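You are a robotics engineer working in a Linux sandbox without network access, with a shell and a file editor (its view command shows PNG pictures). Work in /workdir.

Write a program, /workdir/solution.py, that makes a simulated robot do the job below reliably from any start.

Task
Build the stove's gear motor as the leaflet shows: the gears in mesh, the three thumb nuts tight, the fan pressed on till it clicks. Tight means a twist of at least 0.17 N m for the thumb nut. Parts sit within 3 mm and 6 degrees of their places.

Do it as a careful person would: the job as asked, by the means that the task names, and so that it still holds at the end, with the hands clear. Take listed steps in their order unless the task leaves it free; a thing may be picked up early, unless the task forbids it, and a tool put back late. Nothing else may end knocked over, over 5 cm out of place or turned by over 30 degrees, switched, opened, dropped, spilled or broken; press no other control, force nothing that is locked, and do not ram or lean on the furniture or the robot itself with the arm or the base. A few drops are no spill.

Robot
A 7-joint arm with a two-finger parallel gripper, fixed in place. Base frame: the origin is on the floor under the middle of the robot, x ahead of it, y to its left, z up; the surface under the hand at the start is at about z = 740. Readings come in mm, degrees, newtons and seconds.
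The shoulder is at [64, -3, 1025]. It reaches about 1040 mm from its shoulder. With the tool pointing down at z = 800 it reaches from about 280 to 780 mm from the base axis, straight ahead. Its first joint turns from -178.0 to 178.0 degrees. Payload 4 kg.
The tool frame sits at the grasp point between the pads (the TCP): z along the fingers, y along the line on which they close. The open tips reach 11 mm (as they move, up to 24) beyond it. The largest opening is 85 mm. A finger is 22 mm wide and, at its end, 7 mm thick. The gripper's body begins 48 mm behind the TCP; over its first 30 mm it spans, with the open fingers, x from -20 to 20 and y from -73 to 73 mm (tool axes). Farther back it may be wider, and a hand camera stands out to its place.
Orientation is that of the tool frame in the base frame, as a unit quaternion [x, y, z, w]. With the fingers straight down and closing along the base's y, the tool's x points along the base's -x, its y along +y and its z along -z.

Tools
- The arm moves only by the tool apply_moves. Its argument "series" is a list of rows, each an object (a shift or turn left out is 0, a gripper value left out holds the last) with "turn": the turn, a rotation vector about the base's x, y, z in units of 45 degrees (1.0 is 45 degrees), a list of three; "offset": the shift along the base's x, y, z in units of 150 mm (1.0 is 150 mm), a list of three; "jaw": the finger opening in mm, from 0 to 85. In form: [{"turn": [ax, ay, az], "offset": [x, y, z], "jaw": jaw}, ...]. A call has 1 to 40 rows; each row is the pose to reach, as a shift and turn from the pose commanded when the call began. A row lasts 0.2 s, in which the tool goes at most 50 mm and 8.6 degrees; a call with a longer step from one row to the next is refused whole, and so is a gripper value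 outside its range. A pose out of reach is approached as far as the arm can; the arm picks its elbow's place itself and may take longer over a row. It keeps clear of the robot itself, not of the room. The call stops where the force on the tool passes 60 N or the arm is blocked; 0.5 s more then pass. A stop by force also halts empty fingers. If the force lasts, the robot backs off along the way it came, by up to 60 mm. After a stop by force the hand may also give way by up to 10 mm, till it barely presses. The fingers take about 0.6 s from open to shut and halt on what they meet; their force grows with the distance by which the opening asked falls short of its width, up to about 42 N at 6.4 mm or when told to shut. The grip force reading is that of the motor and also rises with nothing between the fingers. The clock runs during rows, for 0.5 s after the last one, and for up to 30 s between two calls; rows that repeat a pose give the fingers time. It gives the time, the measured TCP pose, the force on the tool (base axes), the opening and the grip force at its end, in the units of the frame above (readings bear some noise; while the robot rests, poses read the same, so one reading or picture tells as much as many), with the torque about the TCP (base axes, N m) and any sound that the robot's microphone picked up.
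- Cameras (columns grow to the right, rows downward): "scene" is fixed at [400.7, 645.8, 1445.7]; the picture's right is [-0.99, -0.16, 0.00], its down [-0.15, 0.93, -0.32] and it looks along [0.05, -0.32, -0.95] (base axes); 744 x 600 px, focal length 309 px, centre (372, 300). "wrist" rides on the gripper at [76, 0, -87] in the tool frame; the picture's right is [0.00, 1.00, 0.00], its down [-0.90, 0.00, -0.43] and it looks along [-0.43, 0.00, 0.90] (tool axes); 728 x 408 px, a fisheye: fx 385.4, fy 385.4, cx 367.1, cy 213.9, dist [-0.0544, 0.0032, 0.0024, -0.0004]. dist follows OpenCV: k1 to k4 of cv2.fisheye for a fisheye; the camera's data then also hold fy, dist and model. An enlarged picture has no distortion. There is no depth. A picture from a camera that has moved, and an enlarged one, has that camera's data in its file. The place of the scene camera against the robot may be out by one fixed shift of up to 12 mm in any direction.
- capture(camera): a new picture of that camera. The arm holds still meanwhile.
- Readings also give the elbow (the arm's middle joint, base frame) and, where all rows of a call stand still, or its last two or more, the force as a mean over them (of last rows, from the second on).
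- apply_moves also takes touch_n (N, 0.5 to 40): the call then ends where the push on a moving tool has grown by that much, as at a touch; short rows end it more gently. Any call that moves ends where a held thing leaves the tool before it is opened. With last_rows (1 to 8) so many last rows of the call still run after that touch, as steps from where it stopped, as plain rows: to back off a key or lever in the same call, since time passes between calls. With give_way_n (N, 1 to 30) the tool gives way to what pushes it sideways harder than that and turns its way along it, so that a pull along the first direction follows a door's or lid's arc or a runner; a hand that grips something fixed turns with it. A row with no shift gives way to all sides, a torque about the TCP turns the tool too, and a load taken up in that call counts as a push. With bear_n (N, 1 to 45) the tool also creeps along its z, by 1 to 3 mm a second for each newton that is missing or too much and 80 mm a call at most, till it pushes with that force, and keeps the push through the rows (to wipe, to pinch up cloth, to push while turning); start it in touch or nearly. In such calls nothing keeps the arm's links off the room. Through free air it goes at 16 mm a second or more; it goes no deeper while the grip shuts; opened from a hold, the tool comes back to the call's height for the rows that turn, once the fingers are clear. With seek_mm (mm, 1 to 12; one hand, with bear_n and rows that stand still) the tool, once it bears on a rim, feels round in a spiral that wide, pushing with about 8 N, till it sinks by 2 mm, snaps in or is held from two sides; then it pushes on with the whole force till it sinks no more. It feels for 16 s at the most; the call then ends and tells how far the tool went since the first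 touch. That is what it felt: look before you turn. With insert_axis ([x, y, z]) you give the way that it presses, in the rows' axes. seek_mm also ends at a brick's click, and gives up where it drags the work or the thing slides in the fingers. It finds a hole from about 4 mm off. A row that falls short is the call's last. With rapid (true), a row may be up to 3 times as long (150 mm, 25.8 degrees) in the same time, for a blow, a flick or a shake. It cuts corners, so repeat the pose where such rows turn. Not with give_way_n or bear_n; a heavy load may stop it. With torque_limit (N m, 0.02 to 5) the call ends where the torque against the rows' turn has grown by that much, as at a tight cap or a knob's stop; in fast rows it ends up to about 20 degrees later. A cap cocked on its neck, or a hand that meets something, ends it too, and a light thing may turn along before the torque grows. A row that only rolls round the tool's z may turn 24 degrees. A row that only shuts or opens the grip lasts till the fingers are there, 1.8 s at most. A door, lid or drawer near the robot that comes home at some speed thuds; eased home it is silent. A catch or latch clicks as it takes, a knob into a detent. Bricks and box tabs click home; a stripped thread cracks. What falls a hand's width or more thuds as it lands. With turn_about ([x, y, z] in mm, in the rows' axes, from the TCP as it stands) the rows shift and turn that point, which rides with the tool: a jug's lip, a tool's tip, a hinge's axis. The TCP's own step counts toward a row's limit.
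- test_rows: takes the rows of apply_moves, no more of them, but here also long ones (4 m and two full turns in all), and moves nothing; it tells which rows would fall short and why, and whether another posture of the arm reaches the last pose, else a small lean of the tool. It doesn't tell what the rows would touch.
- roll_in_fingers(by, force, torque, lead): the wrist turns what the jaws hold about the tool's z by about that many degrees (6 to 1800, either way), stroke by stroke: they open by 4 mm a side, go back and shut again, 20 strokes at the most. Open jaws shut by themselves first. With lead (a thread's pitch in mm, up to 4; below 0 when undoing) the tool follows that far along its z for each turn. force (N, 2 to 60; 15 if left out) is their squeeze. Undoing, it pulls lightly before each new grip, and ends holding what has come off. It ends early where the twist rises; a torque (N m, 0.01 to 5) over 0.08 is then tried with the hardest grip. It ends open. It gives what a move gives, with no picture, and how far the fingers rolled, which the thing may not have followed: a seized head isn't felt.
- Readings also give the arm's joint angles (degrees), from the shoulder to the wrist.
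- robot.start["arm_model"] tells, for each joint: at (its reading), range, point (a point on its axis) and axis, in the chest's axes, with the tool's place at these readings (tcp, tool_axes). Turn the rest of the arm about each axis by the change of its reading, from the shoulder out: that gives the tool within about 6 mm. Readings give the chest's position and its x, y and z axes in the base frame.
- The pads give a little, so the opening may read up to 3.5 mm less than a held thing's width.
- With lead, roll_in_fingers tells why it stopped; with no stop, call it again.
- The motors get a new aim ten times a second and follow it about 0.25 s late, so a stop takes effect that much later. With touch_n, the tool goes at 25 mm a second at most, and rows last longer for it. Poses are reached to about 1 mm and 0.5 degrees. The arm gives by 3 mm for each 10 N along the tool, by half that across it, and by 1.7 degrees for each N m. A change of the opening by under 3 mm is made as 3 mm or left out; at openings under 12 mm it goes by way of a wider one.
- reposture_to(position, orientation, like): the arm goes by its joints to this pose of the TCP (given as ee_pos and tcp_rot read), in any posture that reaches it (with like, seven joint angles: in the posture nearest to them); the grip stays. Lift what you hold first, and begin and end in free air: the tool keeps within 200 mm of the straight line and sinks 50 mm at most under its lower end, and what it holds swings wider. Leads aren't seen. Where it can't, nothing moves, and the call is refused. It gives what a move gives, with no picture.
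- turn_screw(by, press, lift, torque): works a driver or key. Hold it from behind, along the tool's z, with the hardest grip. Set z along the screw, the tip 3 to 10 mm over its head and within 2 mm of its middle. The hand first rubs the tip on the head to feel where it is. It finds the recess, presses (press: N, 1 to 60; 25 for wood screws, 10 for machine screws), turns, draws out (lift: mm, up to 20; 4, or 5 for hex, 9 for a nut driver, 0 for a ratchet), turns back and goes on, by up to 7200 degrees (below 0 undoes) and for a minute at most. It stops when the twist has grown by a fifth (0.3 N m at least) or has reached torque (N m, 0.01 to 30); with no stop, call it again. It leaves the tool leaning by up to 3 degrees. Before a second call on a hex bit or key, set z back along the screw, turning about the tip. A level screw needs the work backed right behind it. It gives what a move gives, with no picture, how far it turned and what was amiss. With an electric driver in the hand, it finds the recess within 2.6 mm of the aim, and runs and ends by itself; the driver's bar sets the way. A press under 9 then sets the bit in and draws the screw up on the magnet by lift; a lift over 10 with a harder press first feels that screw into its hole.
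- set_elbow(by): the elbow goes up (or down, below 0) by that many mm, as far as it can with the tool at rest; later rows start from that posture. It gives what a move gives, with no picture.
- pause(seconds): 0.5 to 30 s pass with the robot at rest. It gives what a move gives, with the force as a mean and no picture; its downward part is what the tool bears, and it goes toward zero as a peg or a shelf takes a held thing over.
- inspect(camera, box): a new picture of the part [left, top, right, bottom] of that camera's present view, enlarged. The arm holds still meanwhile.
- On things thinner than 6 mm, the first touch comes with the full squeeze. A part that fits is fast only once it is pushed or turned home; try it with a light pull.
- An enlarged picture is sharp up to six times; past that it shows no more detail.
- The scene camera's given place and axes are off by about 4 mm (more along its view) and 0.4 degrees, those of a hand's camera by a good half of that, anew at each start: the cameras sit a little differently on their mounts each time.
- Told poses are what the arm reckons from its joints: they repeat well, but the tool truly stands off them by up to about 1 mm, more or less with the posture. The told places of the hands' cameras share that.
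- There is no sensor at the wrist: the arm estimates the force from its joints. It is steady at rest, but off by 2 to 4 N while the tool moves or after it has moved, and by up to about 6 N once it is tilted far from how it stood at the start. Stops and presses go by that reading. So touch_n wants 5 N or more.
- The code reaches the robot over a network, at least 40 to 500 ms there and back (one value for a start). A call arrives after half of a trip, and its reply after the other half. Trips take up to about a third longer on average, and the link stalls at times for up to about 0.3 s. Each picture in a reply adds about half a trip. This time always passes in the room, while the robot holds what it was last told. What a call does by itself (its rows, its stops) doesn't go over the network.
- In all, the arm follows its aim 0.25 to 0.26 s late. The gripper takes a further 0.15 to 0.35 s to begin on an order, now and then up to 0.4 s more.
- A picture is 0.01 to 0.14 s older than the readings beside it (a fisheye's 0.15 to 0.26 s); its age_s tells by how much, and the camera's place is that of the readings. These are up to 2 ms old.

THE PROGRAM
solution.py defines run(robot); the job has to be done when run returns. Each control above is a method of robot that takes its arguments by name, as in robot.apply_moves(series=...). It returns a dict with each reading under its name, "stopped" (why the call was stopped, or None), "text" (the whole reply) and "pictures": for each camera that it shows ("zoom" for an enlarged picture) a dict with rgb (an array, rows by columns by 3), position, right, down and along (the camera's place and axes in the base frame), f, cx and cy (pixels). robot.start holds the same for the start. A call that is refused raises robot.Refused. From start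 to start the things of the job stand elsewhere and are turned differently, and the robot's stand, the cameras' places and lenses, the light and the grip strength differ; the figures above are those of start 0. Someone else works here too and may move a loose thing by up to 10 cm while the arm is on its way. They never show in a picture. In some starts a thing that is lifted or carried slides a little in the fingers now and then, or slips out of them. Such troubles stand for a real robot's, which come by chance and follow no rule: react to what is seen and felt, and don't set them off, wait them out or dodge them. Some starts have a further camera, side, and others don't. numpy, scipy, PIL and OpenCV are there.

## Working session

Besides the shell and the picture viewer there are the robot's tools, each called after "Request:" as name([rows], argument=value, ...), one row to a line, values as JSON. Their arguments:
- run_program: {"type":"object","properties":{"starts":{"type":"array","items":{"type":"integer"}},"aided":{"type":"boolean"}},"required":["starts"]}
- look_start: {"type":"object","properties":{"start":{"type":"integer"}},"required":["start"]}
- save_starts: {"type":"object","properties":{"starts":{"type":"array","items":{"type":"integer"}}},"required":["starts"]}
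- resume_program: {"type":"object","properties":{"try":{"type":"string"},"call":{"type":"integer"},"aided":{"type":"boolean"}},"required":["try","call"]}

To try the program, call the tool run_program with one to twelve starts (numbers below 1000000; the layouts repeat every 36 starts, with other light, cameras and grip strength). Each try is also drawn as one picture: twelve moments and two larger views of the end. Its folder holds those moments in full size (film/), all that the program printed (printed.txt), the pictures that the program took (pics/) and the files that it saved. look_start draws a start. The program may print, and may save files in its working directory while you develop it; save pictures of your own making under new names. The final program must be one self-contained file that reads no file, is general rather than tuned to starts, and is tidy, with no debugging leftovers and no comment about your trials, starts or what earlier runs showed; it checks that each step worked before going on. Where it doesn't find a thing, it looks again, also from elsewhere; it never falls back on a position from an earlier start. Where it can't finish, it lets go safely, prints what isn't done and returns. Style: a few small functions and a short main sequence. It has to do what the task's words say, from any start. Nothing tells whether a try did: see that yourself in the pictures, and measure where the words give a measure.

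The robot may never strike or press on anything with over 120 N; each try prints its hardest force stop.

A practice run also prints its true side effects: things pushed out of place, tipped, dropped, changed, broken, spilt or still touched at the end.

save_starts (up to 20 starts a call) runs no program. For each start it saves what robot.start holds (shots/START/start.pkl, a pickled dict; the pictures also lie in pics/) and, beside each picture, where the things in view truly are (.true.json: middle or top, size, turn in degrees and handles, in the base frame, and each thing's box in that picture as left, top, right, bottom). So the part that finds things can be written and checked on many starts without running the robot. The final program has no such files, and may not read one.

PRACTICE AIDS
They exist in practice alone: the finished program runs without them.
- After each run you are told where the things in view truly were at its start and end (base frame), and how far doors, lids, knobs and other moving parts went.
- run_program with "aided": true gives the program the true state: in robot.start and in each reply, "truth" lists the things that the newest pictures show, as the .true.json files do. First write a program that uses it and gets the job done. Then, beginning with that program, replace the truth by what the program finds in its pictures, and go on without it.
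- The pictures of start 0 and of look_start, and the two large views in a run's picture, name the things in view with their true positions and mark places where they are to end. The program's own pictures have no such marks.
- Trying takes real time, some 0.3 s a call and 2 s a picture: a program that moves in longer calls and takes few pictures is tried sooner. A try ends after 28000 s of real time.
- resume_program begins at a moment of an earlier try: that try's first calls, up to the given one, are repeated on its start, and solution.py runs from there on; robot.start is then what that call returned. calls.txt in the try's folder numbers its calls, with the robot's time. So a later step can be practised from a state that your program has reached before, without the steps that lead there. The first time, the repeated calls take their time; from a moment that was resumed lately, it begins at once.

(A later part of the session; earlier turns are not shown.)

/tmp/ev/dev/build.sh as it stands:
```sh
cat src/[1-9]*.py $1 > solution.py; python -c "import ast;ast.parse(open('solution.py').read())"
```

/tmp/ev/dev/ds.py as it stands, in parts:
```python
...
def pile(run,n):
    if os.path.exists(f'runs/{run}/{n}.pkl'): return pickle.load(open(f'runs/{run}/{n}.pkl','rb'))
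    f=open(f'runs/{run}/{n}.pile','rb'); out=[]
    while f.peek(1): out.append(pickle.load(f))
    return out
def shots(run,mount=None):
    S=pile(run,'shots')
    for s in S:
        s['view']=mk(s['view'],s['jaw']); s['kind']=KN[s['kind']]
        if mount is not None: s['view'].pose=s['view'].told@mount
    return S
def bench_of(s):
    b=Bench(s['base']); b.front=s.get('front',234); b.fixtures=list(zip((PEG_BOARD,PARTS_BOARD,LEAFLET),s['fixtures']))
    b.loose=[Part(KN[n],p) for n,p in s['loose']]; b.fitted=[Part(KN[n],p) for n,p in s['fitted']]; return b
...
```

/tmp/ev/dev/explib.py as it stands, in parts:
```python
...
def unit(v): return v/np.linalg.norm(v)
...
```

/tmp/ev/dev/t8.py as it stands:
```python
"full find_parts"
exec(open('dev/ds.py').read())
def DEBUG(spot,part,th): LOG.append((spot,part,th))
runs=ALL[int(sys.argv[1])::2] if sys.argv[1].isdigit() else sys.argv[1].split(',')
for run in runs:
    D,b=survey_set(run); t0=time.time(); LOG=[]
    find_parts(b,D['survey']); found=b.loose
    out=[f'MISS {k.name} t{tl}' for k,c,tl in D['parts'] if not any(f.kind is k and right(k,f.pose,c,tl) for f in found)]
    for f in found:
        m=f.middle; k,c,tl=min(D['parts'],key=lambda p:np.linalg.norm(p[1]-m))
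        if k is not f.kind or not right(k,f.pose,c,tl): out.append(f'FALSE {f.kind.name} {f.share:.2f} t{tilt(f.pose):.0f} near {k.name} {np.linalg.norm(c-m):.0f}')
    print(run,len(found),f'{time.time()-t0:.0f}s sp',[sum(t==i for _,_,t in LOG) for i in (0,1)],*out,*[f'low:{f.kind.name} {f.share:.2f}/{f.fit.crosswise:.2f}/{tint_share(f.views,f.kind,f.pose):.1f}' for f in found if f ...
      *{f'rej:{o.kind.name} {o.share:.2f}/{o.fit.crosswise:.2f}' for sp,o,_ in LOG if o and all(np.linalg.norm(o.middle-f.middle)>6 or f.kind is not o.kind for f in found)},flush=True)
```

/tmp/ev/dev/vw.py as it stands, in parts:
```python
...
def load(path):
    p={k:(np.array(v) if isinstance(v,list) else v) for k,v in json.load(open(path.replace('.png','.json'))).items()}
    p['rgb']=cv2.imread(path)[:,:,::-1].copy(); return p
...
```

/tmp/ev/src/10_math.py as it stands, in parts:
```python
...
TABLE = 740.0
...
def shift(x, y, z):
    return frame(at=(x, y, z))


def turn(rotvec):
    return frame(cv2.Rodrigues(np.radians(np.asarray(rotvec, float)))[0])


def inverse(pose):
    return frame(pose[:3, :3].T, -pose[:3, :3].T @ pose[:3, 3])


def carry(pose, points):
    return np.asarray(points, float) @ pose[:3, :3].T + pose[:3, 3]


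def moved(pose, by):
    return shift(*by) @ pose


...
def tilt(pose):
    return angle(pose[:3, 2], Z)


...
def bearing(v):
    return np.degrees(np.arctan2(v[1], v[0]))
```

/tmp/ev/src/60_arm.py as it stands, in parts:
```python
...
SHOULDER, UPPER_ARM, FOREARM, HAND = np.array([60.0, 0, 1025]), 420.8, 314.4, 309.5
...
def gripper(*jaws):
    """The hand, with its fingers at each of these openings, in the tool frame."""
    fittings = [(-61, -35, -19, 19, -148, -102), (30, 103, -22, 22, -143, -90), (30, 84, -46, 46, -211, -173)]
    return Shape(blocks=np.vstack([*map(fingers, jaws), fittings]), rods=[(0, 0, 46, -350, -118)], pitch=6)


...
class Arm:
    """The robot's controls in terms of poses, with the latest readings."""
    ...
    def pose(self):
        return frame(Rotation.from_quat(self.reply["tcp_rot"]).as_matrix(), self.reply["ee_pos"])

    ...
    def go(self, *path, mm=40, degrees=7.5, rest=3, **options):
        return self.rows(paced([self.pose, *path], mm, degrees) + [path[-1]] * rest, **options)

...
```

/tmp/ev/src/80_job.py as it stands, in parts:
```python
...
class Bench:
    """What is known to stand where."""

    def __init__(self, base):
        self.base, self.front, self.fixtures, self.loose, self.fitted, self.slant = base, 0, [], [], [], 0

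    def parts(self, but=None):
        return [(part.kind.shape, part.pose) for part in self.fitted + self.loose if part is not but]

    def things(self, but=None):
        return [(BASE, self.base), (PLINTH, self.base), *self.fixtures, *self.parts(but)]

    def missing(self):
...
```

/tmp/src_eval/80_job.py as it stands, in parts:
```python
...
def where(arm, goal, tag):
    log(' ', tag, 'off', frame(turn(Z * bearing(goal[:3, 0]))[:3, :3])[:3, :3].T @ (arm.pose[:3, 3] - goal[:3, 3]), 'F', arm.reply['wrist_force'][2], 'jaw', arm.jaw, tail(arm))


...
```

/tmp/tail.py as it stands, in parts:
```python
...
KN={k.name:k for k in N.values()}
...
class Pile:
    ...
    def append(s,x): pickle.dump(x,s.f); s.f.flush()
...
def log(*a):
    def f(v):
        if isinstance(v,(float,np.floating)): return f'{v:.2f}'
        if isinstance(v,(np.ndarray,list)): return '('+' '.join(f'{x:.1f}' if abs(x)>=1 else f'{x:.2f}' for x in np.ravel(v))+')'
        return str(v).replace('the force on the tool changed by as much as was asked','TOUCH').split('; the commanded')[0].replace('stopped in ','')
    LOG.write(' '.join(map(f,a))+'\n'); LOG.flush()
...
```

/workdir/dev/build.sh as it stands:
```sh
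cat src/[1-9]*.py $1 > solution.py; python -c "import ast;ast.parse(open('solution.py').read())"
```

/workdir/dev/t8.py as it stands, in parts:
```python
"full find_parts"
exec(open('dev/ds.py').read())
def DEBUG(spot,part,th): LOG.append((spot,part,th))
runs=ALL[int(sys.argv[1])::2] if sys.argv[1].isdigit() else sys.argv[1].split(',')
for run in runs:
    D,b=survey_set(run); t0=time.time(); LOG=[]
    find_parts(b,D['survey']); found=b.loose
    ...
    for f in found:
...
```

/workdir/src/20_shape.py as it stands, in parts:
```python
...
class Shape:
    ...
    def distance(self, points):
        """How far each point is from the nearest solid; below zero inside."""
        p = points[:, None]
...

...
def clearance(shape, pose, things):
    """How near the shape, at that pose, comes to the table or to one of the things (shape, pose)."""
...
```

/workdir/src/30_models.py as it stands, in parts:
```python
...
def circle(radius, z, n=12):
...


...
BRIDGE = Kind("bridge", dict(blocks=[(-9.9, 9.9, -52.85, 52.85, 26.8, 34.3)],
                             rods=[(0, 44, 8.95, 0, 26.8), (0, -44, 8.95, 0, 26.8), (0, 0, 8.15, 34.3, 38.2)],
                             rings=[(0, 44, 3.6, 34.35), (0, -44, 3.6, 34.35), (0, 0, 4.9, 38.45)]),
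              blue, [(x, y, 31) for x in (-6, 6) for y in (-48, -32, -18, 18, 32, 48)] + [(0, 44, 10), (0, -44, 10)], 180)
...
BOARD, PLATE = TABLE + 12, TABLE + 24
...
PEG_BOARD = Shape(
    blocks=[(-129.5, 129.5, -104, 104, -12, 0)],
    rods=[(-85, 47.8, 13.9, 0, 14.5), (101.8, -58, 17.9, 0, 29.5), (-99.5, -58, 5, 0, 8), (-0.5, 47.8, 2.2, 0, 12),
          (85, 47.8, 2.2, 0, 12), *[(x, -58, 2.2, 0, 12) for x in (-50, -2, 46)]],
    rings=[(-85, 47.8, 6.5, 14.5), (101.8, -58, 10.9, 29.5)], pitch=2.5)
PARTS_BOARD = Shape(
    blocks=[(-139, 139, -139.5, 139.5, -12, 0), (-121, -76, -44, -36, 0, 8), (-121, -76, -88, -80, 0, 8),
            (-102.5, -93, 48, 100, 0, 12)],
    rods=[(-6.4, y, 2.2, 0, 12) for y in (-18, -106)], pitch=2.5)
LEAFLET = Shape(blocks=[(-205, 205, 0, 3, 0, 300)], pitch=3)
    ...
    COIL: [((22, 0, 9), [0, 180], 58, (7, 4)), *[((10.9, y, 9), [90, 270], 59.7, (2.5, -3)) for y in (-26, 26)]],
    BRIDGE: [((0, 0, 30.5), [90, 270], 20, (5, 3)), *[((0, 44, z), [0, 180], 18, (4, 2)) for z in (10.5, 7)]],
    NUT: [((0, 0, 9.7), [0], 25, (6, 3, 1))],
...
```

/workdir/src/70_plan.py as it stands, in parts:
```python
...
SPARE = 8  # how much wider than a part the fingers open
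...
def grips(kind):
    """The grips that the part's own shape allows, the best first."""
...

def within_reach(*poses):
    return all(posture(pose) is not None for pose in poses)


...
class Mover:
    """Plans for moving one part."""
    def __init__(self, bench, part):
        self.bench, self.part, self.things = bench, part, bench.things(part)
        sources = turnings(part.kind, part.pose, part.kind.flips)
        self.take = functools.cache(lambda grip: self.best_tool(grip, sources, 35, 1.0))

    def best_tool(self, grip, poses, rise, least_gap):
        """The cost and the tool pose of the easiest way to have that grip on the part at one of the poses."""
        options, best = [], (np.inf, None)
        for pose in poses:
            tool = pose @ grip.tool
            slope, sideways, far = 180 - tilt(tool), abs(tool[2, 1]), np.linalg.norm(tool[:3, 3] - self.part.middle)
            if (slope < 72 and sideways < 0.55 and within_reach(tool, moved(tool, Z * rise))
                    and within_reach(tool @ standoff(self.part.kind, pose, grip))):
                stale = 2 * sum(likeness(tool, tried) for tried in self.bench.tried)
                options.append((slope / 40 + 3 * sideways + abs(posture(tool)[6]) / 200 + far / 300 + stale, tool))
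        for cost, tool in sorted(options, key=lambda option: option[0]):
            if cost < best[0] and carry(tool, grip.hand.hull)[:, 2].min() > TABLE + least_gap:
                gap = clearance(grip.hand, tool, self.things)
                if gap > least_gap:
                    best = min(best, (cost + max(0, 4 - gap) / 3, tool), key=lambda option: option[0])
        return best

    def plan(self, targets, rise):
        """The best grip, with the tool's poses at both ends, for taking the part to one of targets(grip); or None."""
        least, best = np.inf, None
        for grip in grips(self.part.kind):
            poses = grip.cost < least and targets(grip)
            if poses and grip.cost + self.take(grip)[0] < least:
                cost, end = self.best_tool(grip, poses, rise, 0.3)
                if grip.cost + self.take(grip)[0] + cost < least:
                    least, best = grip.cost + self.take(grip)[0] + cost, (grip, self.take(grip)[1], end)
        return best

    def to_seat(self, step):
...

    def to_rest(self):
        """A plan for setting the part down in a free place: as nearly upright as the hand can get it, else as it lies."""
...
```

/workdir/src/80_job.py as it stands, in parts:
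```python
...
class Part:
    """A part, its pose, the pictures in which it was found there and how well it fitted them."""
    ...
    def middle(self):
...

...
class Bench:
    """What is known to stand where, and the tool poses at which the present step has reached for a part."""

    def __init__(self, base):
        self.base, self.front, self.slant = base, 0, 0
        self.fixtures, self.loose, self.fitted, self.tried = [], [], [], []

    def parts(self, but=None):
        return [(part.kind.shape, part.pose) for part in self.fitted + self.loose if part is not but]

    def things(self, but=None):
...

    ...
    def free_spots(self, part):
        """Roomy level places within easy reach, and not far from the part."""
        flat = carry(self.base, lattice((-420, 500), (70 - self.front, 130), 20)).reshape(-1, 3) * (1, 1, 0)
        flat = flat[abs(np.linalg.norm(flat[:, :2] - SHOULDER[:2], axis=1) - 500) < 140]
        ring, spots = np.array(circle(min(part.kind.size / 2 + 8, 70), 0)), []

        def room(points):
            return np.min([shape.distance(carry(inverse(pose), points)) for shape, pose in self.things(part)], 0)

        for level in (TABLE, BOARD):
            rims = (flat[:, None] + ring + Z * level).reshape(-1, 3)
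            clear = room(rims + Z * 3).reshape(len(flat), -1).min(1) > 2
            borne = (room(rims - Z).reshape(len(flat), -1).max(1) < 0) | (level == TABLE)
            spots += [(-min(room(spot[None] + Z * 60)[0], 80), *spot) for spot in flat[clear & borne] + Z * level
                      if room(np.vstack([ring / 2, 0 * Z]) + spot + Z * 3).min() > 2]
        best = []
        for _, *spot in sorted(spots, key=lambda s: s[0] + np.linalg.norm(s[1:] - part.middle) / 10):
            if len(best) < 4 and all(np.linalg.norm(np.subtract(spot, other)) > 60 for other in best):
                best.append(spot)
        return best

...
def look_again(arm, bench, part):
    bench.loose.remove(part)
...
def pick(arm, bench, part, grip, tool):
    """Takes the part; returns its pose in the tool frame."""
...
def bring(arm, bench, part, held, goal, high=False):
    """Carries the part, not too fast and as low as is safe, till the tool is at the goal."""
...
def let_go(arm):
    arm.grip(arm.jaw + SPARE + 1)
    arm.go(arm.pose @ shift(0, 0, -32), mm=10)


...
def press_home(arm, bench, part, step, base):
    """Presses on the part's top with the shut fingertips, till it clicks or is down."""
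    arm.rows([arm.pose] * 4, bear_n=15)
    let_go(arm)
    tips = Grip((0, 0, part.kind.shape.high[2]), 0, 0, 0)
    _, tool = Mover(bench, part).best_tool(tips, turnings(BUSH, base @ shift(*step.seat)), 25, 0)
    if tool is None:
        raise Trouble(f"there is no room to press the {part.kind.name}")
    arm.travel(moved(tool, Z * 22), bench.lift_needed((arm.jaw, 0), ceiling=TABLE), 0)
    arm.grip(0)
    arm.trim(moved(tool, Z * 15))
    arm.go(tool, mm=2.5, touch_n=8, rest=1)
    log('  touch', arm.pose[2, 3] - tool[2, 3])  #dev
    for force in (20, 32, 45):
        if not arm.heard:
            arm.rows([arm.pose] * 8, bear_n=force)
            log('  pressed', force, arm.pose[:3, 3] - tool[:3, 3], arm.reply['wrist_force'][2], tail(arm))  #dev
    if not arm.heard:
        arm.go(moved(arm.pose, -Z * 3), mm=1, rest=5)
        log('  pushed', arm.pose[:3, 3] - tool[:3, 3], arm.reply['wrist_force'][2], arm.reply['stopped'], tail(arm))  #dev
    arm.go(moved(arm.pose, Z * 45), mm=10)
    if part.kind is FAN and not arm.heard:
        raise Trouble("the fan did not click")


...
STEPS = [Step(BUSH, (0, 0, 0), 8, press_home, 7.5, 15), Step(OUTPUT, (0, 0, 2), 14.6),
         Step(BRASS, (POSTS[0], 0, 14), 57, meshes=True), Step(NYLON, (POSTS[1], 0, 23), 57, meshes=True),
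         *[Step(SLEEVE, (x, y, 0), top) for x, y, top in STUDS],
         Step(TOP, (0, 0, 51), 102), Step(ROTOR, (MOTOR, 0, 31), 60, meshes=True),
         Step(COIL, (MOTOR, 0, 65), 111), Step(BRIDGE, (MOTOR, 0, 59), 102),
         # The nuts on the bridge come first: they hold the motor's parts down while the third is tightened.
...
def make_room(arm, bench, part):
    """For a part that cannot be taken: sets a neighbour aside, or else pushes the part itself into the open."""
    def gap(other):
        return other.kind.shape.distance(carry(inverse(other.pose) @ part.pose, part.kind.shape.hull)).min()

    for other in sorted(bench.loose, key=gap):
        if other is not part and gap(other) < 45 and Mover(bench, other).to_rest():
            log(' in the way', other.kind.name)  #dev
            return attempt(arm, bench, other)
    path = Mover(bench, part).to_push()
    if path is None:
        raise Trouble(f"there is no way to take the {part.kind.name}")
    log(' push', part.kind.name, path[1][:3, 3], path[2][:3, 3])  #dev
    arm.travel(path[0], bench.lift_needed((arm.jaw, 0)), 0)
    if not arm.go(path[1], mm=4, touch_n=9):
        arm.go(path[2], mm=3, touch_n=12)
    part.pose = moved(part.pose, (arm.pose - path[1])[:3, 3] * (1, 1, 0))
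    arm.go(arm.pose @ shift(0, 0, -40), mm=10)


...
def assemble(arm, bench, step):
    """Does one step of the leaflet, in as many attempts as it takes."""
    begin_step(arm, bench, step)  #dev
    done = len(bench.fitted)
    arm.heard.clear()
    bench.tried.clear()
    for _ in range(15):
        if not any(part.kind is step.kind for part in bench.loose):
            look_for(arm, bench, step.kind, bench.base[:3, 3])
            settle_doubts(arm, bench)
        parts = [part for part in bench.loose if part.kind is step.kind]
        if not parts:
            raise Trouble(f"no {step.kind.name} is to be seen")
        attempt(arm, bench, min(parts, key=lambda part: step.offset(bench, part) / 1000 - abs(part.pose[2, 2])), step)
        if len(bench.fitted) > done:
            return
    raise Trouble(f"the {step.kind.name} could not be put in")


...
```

```bash
cd /workdir; cat > dev/r6.py <<'E'

# bridge righting diagnosis: resume at the first pick picture of a 029 run
FROM='029_start46'; WAYS=['axis','level','level','axis','level']
def btruth(arm,tag):
    r=arm.robot.inspect(camera='wrist',box=[200,50,540,390])
    t=[t for t in r.get('truth') or [] if t['name']=='bearing bridge']
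    log('   ',tag,'jaw',arm.jaw,'tcp',arm.pose[:3,3],[(x['centre'],x['tilt']) for x in t].__str__())
def right_it(arm,bench,part,way):
    grip,start,end=Mover(bench,part).to_rest()
    held=pick(arm,bench,part,grip,start); tool=end
    bring(arm,bench,part,held,moved(tool,Z*15))
    low=min(carry(tool@held,part.kind.shape.hull)[:,2].min(),carry(tool,gripper(round(arm.jaw)).hull)[:,2].min())
    arm.go(moved(tool,Z*7),mm=5,rest=0); btruth(arm,'above')
    r=arm.go(moved(tool,-Z*(low-(TABLE if low<BOARD-2 else BOARD)+2)),mm=2,touch_n=7,rest=1)
    part.pose=arm.pose@held; log(' set down',way,part.middle,'tilt',tilt(part.pose),'off',arm.pose[2,3]-tool[2,3],r); btruth(arm,'down')
    arm.grip(arm.jaw+SPARE+1); btruth(arm,'open')
    back=-arm.pose[:3,2]
    if way=='level': back=unit(back*(1,1,0))
    for i in range(4):
        arm.go(moved(arm.pose,back*9),mm=5); btruth(arm,'back')
def lay_down(arm,bench,part):
    grip,start,end=Mover(bench,part).to_seat(STEPS[10]); held=pick(arm,bench,part,grip,start)
    p=arm.pose@held; about=moved(p,Z*0); sgn=1 if p[:3,0]@(part.middle-SHOULDER)>0 else -1
    goal=about@turn(Y*42*sgn)@inverse(about)@arm.pose
    arm.go(moved(arm.pose,Z*20),moved(goal,Z*20)); arm.go(moved(goal,Z*5),mm=2,touch_n=7); part.pose=arm.pose@held; let_go(arm); btruth(arm,'laid')
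def resumed(robot):
    robot.start['pictures']={'wrist':pickle.load(open('/workdir/shots/0/start.pkl','rb'))['pictures']['wrist']}
    arm=Arm.__new__(Arm); arm.robot=robot; arm.heard=[]; arm.lens=robot.start['pictures']['wrist']; arm.reply=robot.start
    s=pickle.load(open(f'/workdir/runs/{FROM}/shots.pile','rb'))['state']
    arm.mount=s['mount']; b=Bench(s['base']); b.fixtures=list(zip((PEG_BOARD,PARTS_BOARD,LEAFLET),s['fixtures'])); b.front=s['front']; b.slant=s['slant']; CALLS[0]=s['call']
    b.loose=[Part(KN[n],p) for n,p in s['loose']]; ARM[:]=arm,b; DATA['survey']=None
    for way in WAYS:
        part=next(p for p in b.loose if p.kind is BRIDGE)
        try:
            if tilt(part.pose)<10:
                lay_down(arm,b,part); look_again(arm,b,part); part=next(p for p in b.loose if p.kind is BRIDGE)
            right_it(arm,b,part,way)
        except Trouble as e: log('TROUBLE',e); let_go(arm)
        look_again(arm,b,part)
RESUME=1
print=lambda *a: None
E
sed -i 's/for z in (10.5, 7)\]\],/for z in (11, 7)]],/' src/30_models.py
cat dev/r3.py dev/r6.py > /tmp/tail.py; sh dev/build.sh /tmp/tail.py
```

```text
(no output)
```

Request:
resume_program(try="029_start46", call=124, aided=true)

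```text
start 46: the program ran to its end; ended at 765 s after 235 calls; force stops 0; side effects: none; picture: runs/030_start46/film.png
truly, at the start (base frame, mm): flanged bush middle [146.0, 494.0, 747.0], turned 102.0 degrees; output gear middle [387.0, 281.0, 781.0], turned -65.0 degrees; brass gear middle [470.0, 495.0, 770.0], turned 62.0 degrees; nylon gear middle [483.0, 209.0, 753.0], turned -4.0 degrees; spacer sleeve middle [178.0, 438.0, 765.0], turned 63.0 degrees; spacer sleeve middle [409.0, 176.0, 765.0], turned 126.0 degrees; spacer sleeve middle [326.0, 493.0, 777.0], turned 45.0 degrees; motor rotor middle [233.0, 337.0, 780.0], turned 118.0 degrees; top plate middle [857.0, 161.0, 775.0], turned -54.0 degrees; motor coil middle [617.0, 116.0, 758.0], turned -104.0 degrees; bearing bridge middle [834.0, -122.0, 750.0], turned -90.0 degrees; thumb nut middle [640.0, -63.0, 747.0], turned 161.0 degrees; thumb nut middle [826.0, 48.0, 759.0], turned -177.0 degrees; thumb nut middle [708.0, 131.0, 759.0], turned -131.0 degrees; cooling fan middle [921.0, -24.0, 757.0], turned -174.0 degrees; peg board middle [362.0, 473.0, 761.0], turned -39.0 degrees
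truly, at the end (base frame, mm): flanged bush middle [146.0, 494.0, 747.0], turned 102.0 degrees; output gear middle [387.0, 281.0, 781.0], turned -65.0 degrees; brass gear middle [470.0, 495.0, 770.0], turned 62.0 degrees; nylon gear middle [483.0, 209.0, 753.0], turned -4.0 degrees; spacer sleeve middle [178.0, 438.0, 765.0], turned 63.0 degrees; spacer sleeve middle [409.0, 176.0, 765.0], turned 126.0 degrees; spacer sleeve middle [326.0, 493.0, 777.0], turned 45.0 degrees; motor rotor middle [233.0, 337.0, 780.0], turned 118.0 degrees; top plate middle [857.0, 161.0, 775.0], turned -54.0 degrees; motor coil middle [617.0, 116.0, 758.0], turned -104.0 degrees; bearing bridge middle [625.0, 2.0, 759.0], turned 92.0 degrees; thumb nut middle [640.0, -63.0, 747.0], turned 161.0 degrees; thumb nut middle [826.0, 48.0, 759.0], turned -177.0 degrees; thumb nut middle [708.0, 131.0, 759.0], turned -131.0 degrees; cooling fan middle [921.0, -24.0, 757.0], turned -174.0 degrees; parts board middle [817.0, 94.0, 752.0], turned -54.0 degrees
```

```bash
cd /workdir; cat runs/030_start46/log.txt | cut -c1-200
```

```text
pick bridge grip (0.00 44.0 11.0) -75.00 share (0.88) moved 2.49 tilt 88.54 z 749.49
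    above jaw 17.60 tcp (654.6 -35.3 770.9) [([624.0, 8.0, 769.0], 16)]
 set down axis (622.8 7.0 761.3) tilt 15.18 off 1.30 None
    down jaw 17.60 tcp (653.9 -35.5 765.3) [([623.0, 7.0, 763.0], 16)]
    open jaw 26.80 tcp (653.8 -35.6 763.3) [([622.0, 6.0, 761.0], 8)]
    back jaw 26.80 tcp (651.4 -42.7 768.2) [([622.0, 4.0, 761.0], 16)]
    back jaw 26.80 tcp (648.6 -50.3 773.1) [([628.0, 12.0, 750.0], 88)]
    back jaw 26.80 tcp (646.6 -57.6 776.9) [([628.0, 12.0, 750.0], 88)]
    back jaw 26.80 tcp (644.3 -64.7 781.2) [([628.0, 12.0, 750.0], 88)]
 found bridge 0.85 at (628.1 11.2 749.9) tilt 87.85 [err 0 -1 -0 t88]
pick bridge grip (0.00 44.0 11.0) -75.00 share (0.87 0.82 0.87 0.85) moved 0.58 tilt 87.77 z 748.90
    above jaw 18.00 tcp (579.0 -13.0 766.6) [([623.0, 7.0, 766.0], 8)]
 set down level (623.0 7.2 761.5) tilt 7.96 off 1.29 row 8: TOUCH
    down jaw 18.00 tcp (579.0 -13.0 761.2) [([623.0, 7.0, 761.0], 8)]
    open jaw 27.20 tcp (578.9 -13.0 761.1) [([624.0, 6.0, 760.0], 4)]
    back jaw 27.20 tcp (579.0 -22.0 761.1) [([624.0, 2.0, 760.0], 1)]
    back jaw 27.20 tcp (579.6 -30.9 760.9) [([624.0, 0.0, 759.0], 0)]
    back jaw 27.20 tcp (579.1 -39.5 761.1) [([624.0, 0.0, 759.0], 0)]
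    back jaw 27.20 tcp (579.4 -48.9 760.9) [([624.0, 0.0, 759.0], 0)]
 found bridge 0.90 at (624.2 -0.14 759.2) tilt 0.00 [err 0 -0 0 t0]
pick bridge grip (0.00 0.00 30.5) 0.00 share (0.90 0.89 0.88 0.92) moved 0.17 tilt 0.00 z 740.00
    laid jaw 29.20 tcp (627.8 -55.2 806.5) [([624.0, -9.0, 750.0], 88)]
 found bridge 0.87 at (624.7 -9.4 749.8) tilt 87.44 [err 1 -0 -0 t88]
pick bridge grip (0.00 44.0 11.0) -75.00 share (0.87 0.86 0.87 0.87) moved 0.71 tilt 87.65 z 748.69
    above jaw 18.00 tcp (578.9 -12.9 766.7) [([623.0, 8.0, 766.0], 12)]
 set down level (624.1 7.2 762.1) tilt 7.02 off 1.49 None
    down jaw 18.00 tcp (580.2 -13.2 761.4) [([624.0, 8.0, 761.0], 12)]
    open jaw 27.20 tcp (580.2 -13.2 761.3) [([625.0, 6.0, 760.0], 7)]
    back jaw 27.20 tcp (579.7 -20.7 759.7) [([625.0, 1.0, 760.0], 0)]
    back jaw 27.20 tcp (579.7 -29.4 759.8) [([625.0, 0.0, 759.0], 0)]
    back jaw 27.20 tcp (579.7 -38.6 759.8) [([625.0, 0.0, 759.0], 0)]
    back jaw 27.20 tcp (579.8 -48.2 759.8) [([625.0, 0.0, 759.0], 0)]
 found bridge 0.89 at (624.9 -0.09 759.2) tilt 0.00 [err -0 -0 0 t0]
pick bridge grip (0.00 0.00 30.5) 0.00 share (0.88 0.90 0.87 0.88) moved 0.49 tilt 0.00 z 740.00
    laid jaw 29.20 tcp (627.8 -54.2 806.2) [([625.0, -10.0, 750.0], 88)]
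 found bridge 0.87 at (625.5 -10.5 749.5) tilt 87.46 [err 0 -1 -1 t88]
pick bridge grip (0.00 44.0 11.0) -75.00 share (0.88 0.85 0.87 0.87) moved 0.90 tilt 87.68 z 748.99
    above jaw 18.00 tcp (578.8 -13.2 767.0) [([623.0, 7.0, 767.0], 8)]
 set down axis (624.0 7.2 761.0) tilt 7.34 off 0.29 None
    down jaw 18.00 tcp (580.0 -13.0 760.2) [([624.0, 8.0, 760.0], 8)]
    open jaw 27.20 tcp (580.0 -13.0 760.1) [([626.0, 6.0, 760.0], 3)]
    back jaw 27.20 tcp (579.7 -21.0 761.1) [([625.0, 3.0, 760.0], 1)]
    back jaw 27.20 tcp (579.6 -29.5 764.5) [([624.0, 0.0, 760.0], 7)]
    back jaw 27.20 tcp (580.0 -37.6 767.9) [([623.0, -3.0, 761.0], 16)]
    back jaw 27.20 tcp (579.3 -45.7 771.4) [([621.0, 0.0, 750.0], 88)]
 found bridge 0.86 at (621.2 0.17 749.7) tilt 88.14 [err 0 0 -0 t88]
pick bridge grip (0.00 44.0 11.0) -75.00 share (0.89 0.86 0.85 0.86) moved 0.33 tilt 88.22 z 749.02
    above jaw 18.00 tcp (579.5 -13.6 767.0) [([624.0, 6.0, 767.0], 7)]
 set down level (623.0 6.7 761.4) tilt 7.25 off 0.49 None
    down jaw 18.00 tcp (579.1 -12.9 760.4) [([623.0, 7.0, 761.0], 7)]
    open jaw 27.20 tcp (579.0 -12.9 760.3) [([625.0, 6.0, 760.0], 4)]
    back jaw 27.20 tcp (579.4 -19.8 759.8) [([625.0, 2.0, 759.0], 0)]
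    back jaw 27.20 tcp (579.3 -29.0 759.7) [([625.0, 2.0, 759.0], 0)]
    back jaw 27.20 tcp (579.3 -37.7 759.8) [([625.0, 2.0, 759.0], 0)]
    back jaw 27.20 tcp (579.2 -47.6 760.0) [([625.0, 2.0, 759.0], 0)]
 found bridge 0.91 at (625.2 2.0 759.2) tilt 0.00 [err 0 -0 0 t0]
END cpu 67.65 MB 325
```

```bash
cd /workdir; python - <<'E'
import re
p='src/70_plan.py'; s=open(p).read()
s=s.replace('''def within_reach(*poses):''','''def way_out(tool):
    """Where the open hand draws back to: along its fingers, but level if they lie so flat that they could lift the part."""
    back = -tool[:3, 2]
    return moved(tool, 32 * (back if back[2] > 0.6 else unit(back * (1, 1, 0))))


def within_reach(*poses):''')
s=s.replace("self.best_tool(grip, sources, 35, 1.0))","self.best_tool(grip, sources, 35, taking=True))")
s=s.replace('''    def best_tool(self, grip, poses, rise, least_gap):
        """The cost and the tool pose of the easiest way to have that grip on the part at one of the poses."""
        options, best = [], (np.inf, None)
''','''    def best_tool(self, grip, poses, rise, taking=False):
        """The cost and the tool pose of the easiest way to have that grip on the part at one of the poses."""
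        options, best, least_gap = [], (np.inf, None), 1.0 if taking else 0.3
''')
s=s.replace('''                if gap > least_gap:
''','''                if gap > least_gap and (taking or clearance(grip.hand, way_out(tool), self.things) > least_gap):
''')
s=s.replace("self.best_tool(grip, poses, rise, 0.3)","self.best_tool(grip, poses, rise)")
open(p,'w').write(s)
p='src/80_job.py'; s=open(p).read()
s=s.replace("arm.go(arm.pose @ shift(0, 0, -32), mm=10)","arm.go(way_out(arm.pose), mm=8)")
s=s.replace("base @ shift(*step.seat)), 25, 0)","base @ shift(*step.seat)), 25)")
s=s.replace('''    """What is known to stand where, and the tool poses at which the present step has reached for a part."""''','''    """What is known to stand where.

    For the present step, tried lists the tool poses that have reached for a part; hemmed, the parts that need room.
    """''')
s=s.replace("self.fixtures, self.loose, self.fitted, self.tried = [], [], [], []","self.fixtures, self.loose, self.fitted, self.tried, self.hemmed = [], [], [], [], []")
s=s.replace('''        ring, spots = np.array(circle''','''        for other in self.hemmed:
            flat = flat[np.linalg.norm((flat - other.middle)[:, :2], axis=1) > (part.kind.size + other.kind.size) / 2 + 45]
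        ring, spots = np.array(circle''')
s=s.replace('''    for other in sorted(bench.loose, key=gap):
''','''    bench.hemmed.append(part)
    for other in sorted(bench.loose, key=gap):
''')
s=s.replace('''    arm.heard.clear()
    bench.tried.clear()
''','''    arm.heard, bench.tried, bench.hemmed = [], [], []
''')
open(p,'w').write(s)
E
cat > dev/t41.py <<'E'
exec(open('dev/ds.py').read())
A=pile('029_start28','again'); S=pile('029_start28','shots')
for s in S[:3]:
    b=bench_of(s['state']); part=next(p for p in b.loose if p.kind is BRIDGE)
    print(part.middle,tilt(part.pose),bearing(part.pose[:3,2]), [ (p.kind.name,p.middle.round()) for p in b.loose if np.linalg.norm(p.middle-part.middle)<150])
    t=time.time(); m=Mover(b,part); plan=m.to_rest(); print(time.time()-t, plan and (plan[0].point,plan[0].lean,plan[2][:3,3],180-tilt(plan[2]),tilt(plan[2]@inverse(plan[0].tool))))
    print('takeable',[(g.point[2],g.lean) for g in grips(BRIDGE) if m.take(g)[1] is not None][:20])
    print(carry(inverse(b.fixtures[1][1]),part.middle), bearing((inverse(b.fixtures[1][1])@part.pose)[:3,2]))
E
python dev/t41.py
```

```text
[378.42 -64.31 749.65] 87.5651396871303 -178.21491751090423 [('fan', array([ 442., -163.,  762.])), ('nut', array([499., -98., 758.])), ('nut', array([371.,  65., 745.])), ('bridge', array([378., -64., 750.]))]
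7.274683237075806 (array([ 0., 44., 11.]), np.float64(-75.0), array([421.36, 256.71, 764.01]), np.float64(60.501295768896355), np.float64(14.999999999999996))
takeable [(np.float64(11.0), np.float64(90.0)), (np.float64(11.0), np.float64(90.0)), (np.float64(11.0), np.float64(97.5)), (np.float64(11.0), np.float64(97.5)), (np.float64(11.0), np.float64(90.0)), (np.float64(11.0), np.float64(90.0)), (np.float64(11.0), np.float64(105.0)), (np.float64(11.0), np.float64(105.0)), (np.float64(11.0), np.float64(97.5)), (np.float64(11.0), np.float64(97.5)), (np.float64(11.0), np.float64(112.5)), (np.float64(7.0), np.float64(90.0)), (np.float64(7.0), np.float64(90.0)), (np.float64(11.0), np.float64(105.0)), (np.float64(11.0), np.float64(105.0)), (np.float64(11.0), np.float64(-82.5)), (np.float64(11.0), np.float64(-82.5)), (np.float64(11.0), np.float64(-75.0)), (np.float64(7.0), np.float64(97.5)), (np.float64(7.0), np.float64(97.5))]
[ -27.94 -171.94   -2.35] -93.14745121186472
[505.13 -82.92 761.62] 87.64126512105436 126.56913568158137 [('fan', array([ 442., -163.,  762.])), ('top plate', array([621., -41., 774.])), ('nut', array([499., -98., 758.])), ('bridge', array([505., -83., 762.]))]
11.618349075317383 None
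takeable []
[  1.5  -47.3    9.62] -148.36340186455175
[504.97 -83.06 761.46] 87.71725443022163 126.573566970539 [('top plate', array([621., -41., 774.])), ('nut', array([499., -98., 758.])), ('fan', array([ 456., -176.,  762.])), ('bridge', array([505., -83., 761.]))]
11.5702805519104 None
takeable []
[  1.62 -47.47   9.46] -148.35897050123492
```

```bash
cd /workdir; python - <<'E'
p='src/80_job.py'; s=open(p).read()
old=s[s.index("        ring, spots = np.array(circle"):s.index("        best = []\n        for _, *spot")]
new='''        radius, spots = min(part.kind.size / 2 + 8, 70), []
        ring, disc = np.array(circle(radius, 0)), np.vstack([circle(r, 0, 1 + int(r / 2)) for r in np.arange(0, radius, 12)])

        def room(points):
            return np.min([shape.distance(carry(inverse(pose), points)) for shape, pose in self.things(part)], 0)

        for level in (TABLE, BOARD):
            rims = (flat[:, None] + ring + Z * level).reshape(-1, 3)
            clear = room(rims + Z * 3).reshape(len(flat), -1).min(1) > 2
            borne = (room(rims - Z).reshape(len(flat), -1).max(1) < 0) | (level == TABLE)
            spots += [(-min(room(spot[None] + Z * 60)[0], 80), *spot) for spot in flat[clear & borne] + Z * level
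                      if room(disc + spot + Z * 3).min() > 2]
'''
s=s.replace(old,new); open(p,'w').write(s)
E
cat > dev/t42.py <<'E'
exec(open('dev/ds.py').read())
# righting plans for the lying bridge at the start, and free spots per layout
for r in ('029_start10','029_start28','029_start46','029_start64'):
    s=pile(r,'shots')[0]; b=bench_of(s['state']); part=next(p for p in b.loose if p.kind is BRIDGE)
    t=time.time(); sp=b.free_spots(part); t1=time.time()-t; plan=Mover(b,part).to_rest()
    print(r,np.array(sp).round().tolist(),round(t1,1),round(time.time()-t,1), plan and (plan[0].point,plan[0].lean,plan[2][:3,3],round(180-tilt(plan[2])),round(tilt(plan[2]@inverse(plan[0].tool)))))
E
python dev/t42.py; timeout 500 python dev/t8.py 017_start65,020_start65 2>&1 | tail -20
```

```text
029_start10 [[623.0, 7.0, 740.0], [510.0, 120.0, 740.0], [397.0, 460.0, 752.0]] 0.2 8.2 (array([ 0., 44., 11.]), np.float64(-75.0), array([671.15, -12.55, 769.63]), 46, 30)
029_start28 [[396.0, 145.0, 740.0], [416.0, 205.0, 740.0], [575.0, -76.0, 752.0], [595.0, -136.0, 752.0]] 0.2 2.2 (array([ 0., 44., 11.]), np.float64(-75.0), array([421.36, 256.71, 764.01]), 61, 15)
029_start46 [[623.0, 7.0, 740.0], [510.0, 120.0, 740.0]] 0.2 2.3 (array([ 0., 44., 11.]), np.float64(-75.0), array([671.28, -12.83, 769.63]), 46, 30)
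029_start64 [[396.0, 144.0, 740.0], [416.0, 204.0, 740.0], [556.0, -56.0, 752.0], [576.0, -137.0, 752.0]] 0.3 2.2 (array([ 0., 44., 11.]), np.float64(-75.0), array([421.38, 255.77, 764.01]), 61, 15)
017_start65 15 80s sp [40, 0]
020_start65 15 86s sp [45, 0] low:output gear 0.60/0.51/0.6
```

```bash
cd /workdir; cat dev/t30.py
```

```text
"Monte Carlo: can a fallen part be brought to its seat?"
exec(open('dev/ds.py').read())
rng=np.random.default_rng(int(sys.argv[1])); COUNT=int(sys.argv[2]); ONLY=sys.argv[3].split(',') if len(sys.argv)>3 else None
COM={BUSH:(0,0,8.3),OUTPUT:(0,0,24),BRASS:(0,0,13),NYLON:(0,0,11),SLEEVE:(0,0,25),TOP:(62,0,4),ROTOR:(0,0,38),COIL:(15,0,9),BRIDGE:(0,0,25),NUT:(0,0,8.4),FAN:(0,0,8)}
def settle(kind,rot):
    H=kind.shape.hull-COM[kind]
    for it in range(700):
        P=H@rot.T; w=np.exp(-(P[:,2]-P[:,2].min())/0.05); c=(P*w[:,None]).sum(0)/w.sum()
        rot=turn(unit(np.cross(c*(1,1,0),Z))*min(0.4,np.hypot(*c[:2])*0.1))[:3,:3]@rot
    return rot
def put(b,part,rot,xy):
    k=part.kind; p=frame(rot)@shift(*-k.middle); p=moved(p,np.r_[xy,-carry(p,k.shape.hull)[:,2].min()])
    for level in (TABLE,BOARD,PLATE):
        q=moved(p,Z*level)
        if clearance(k.shape,moved(q,Z*0.6),b.things(part))>0.1:
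            return q if level==TABLE or min(s.distance(carry(inverse(pp),[np.r_[xy,level-1]])).min() for s,pp in b.things(part))<0 else None
runs=[f for f in sorted(glob.glob('runs/02[01]_*/states.pkl'))]
res={}
for n in range(COUNT):
    f=runs[rng.integers(len(runs))]; S=pickle.load(open(f,'rb'))
    c=[i for i in range(len(S)) if not ONLY or STEPS[i].kind.name.split()[0] in ONLY]
    if not c: continue
    i=c[rng.integers(len(c))]; b=bench_of(S[i]); st=STEPS[i]; k=st.kind
    ps=[p for p in b.loose if p.kind is k]
    if not ps: continue
    part=ps[0]; rot=settle(k,Rotation.random(random_state=int(rng.integers(1e9))).as_matrix()); q=None
    for _ in range(30):
        q=put(b,part,rot,part.middle[:2]+rng.normal(0,55,2))
        if q is not None: break
    if q is None: continue
    part.pose=q; hist=[]; t0=time.time(); ok='LOOP'; first=q
    for _ in range(6):
        m=Mover(b,part); hist.append(f'{tilt(part.pose):.0f}')
        if m.to_seat(st): ok='ok'; break
        pl=m.to_rest()
        if not pl: ok='NONE'; break
        g,s,e=pl; held=inverse(s)@part.pose; new=e@held
        if k.flips and (e@inverse(g.tool))[2,2]*new[2,2]<0: new=k.flipped(new)
        hist.append(f'[{g.lean:.0f},{g.cant},{g.width:.0f}>{tilt(new):.0f}]')
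        rot=settle(k,new[:3,:3]); p=frame(rot)@shift(*-k.middle); xy=carry(new,k.middle)[:2]
        lv=BOARD if carry(new,k.shape.hull)[:,2].min()>BOARD-1 else TABLE
        part.pose=moved(p,np.r_[xy,lv-carry(p,k.shape.hull)[:,2].min()])
    res.setdefault(k.name,[]).append(ok=='ok')
    if ok!='ok' or len(hist)>5:
        print(ok,f.split('/')[1],i,k.name,'r',int(np.linalg.norm((part.middle-SHOULDER)[:2])),'at',carry(inverse(b.base),part.middle).round(),' '.join(hist),f'{time.time()-t0:.0f}s',flush=True)
        pickle.dump((f,i,first,part.pose),open('/tmp/fail.pile','ab'))
print({k:f'{sum(v)}/{len(v)}' for k,v in res.items()})
```

```bash
cd /workdir; (timeout 560 python dev/t30.py 1 40 bridge > /tmp/a.txt 2>&1 &) ; timeout 560 python dev/t30.py 2 60 sleeve,nut,bush,rotor,output > /tmp/b.txt 2>&1; sleep 5; cat /tmp/a.txt /tmp/b.txt
```

```text
NONE 020_start51 10 bridge r 916 at [627. 100. -14.] 88 7s
NONE 020_start51 10 bridge r 897 at [626.  69. -14.] 88 7s
NONE 020_start48 11 nut r 616 at [ 334. -143.  -13.] 47 3s
{'sleeve': '22/22', 'bush': '11/11', 'nut': '13/14', 'rotor': '8/8', 'output gear': '5/5'}
```

```bash
cd /workdir; pkill -f t30.py; cat /tmp/a.txt; sh dev/build.sh dev/r3.py
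```

```text
NONE 020_start51 10 bridge r 916 at [627. 100. -14.] 88 7s
NONE 020_start51 10 bridge r 897 at [626.  69. -14.] 88 7s
```

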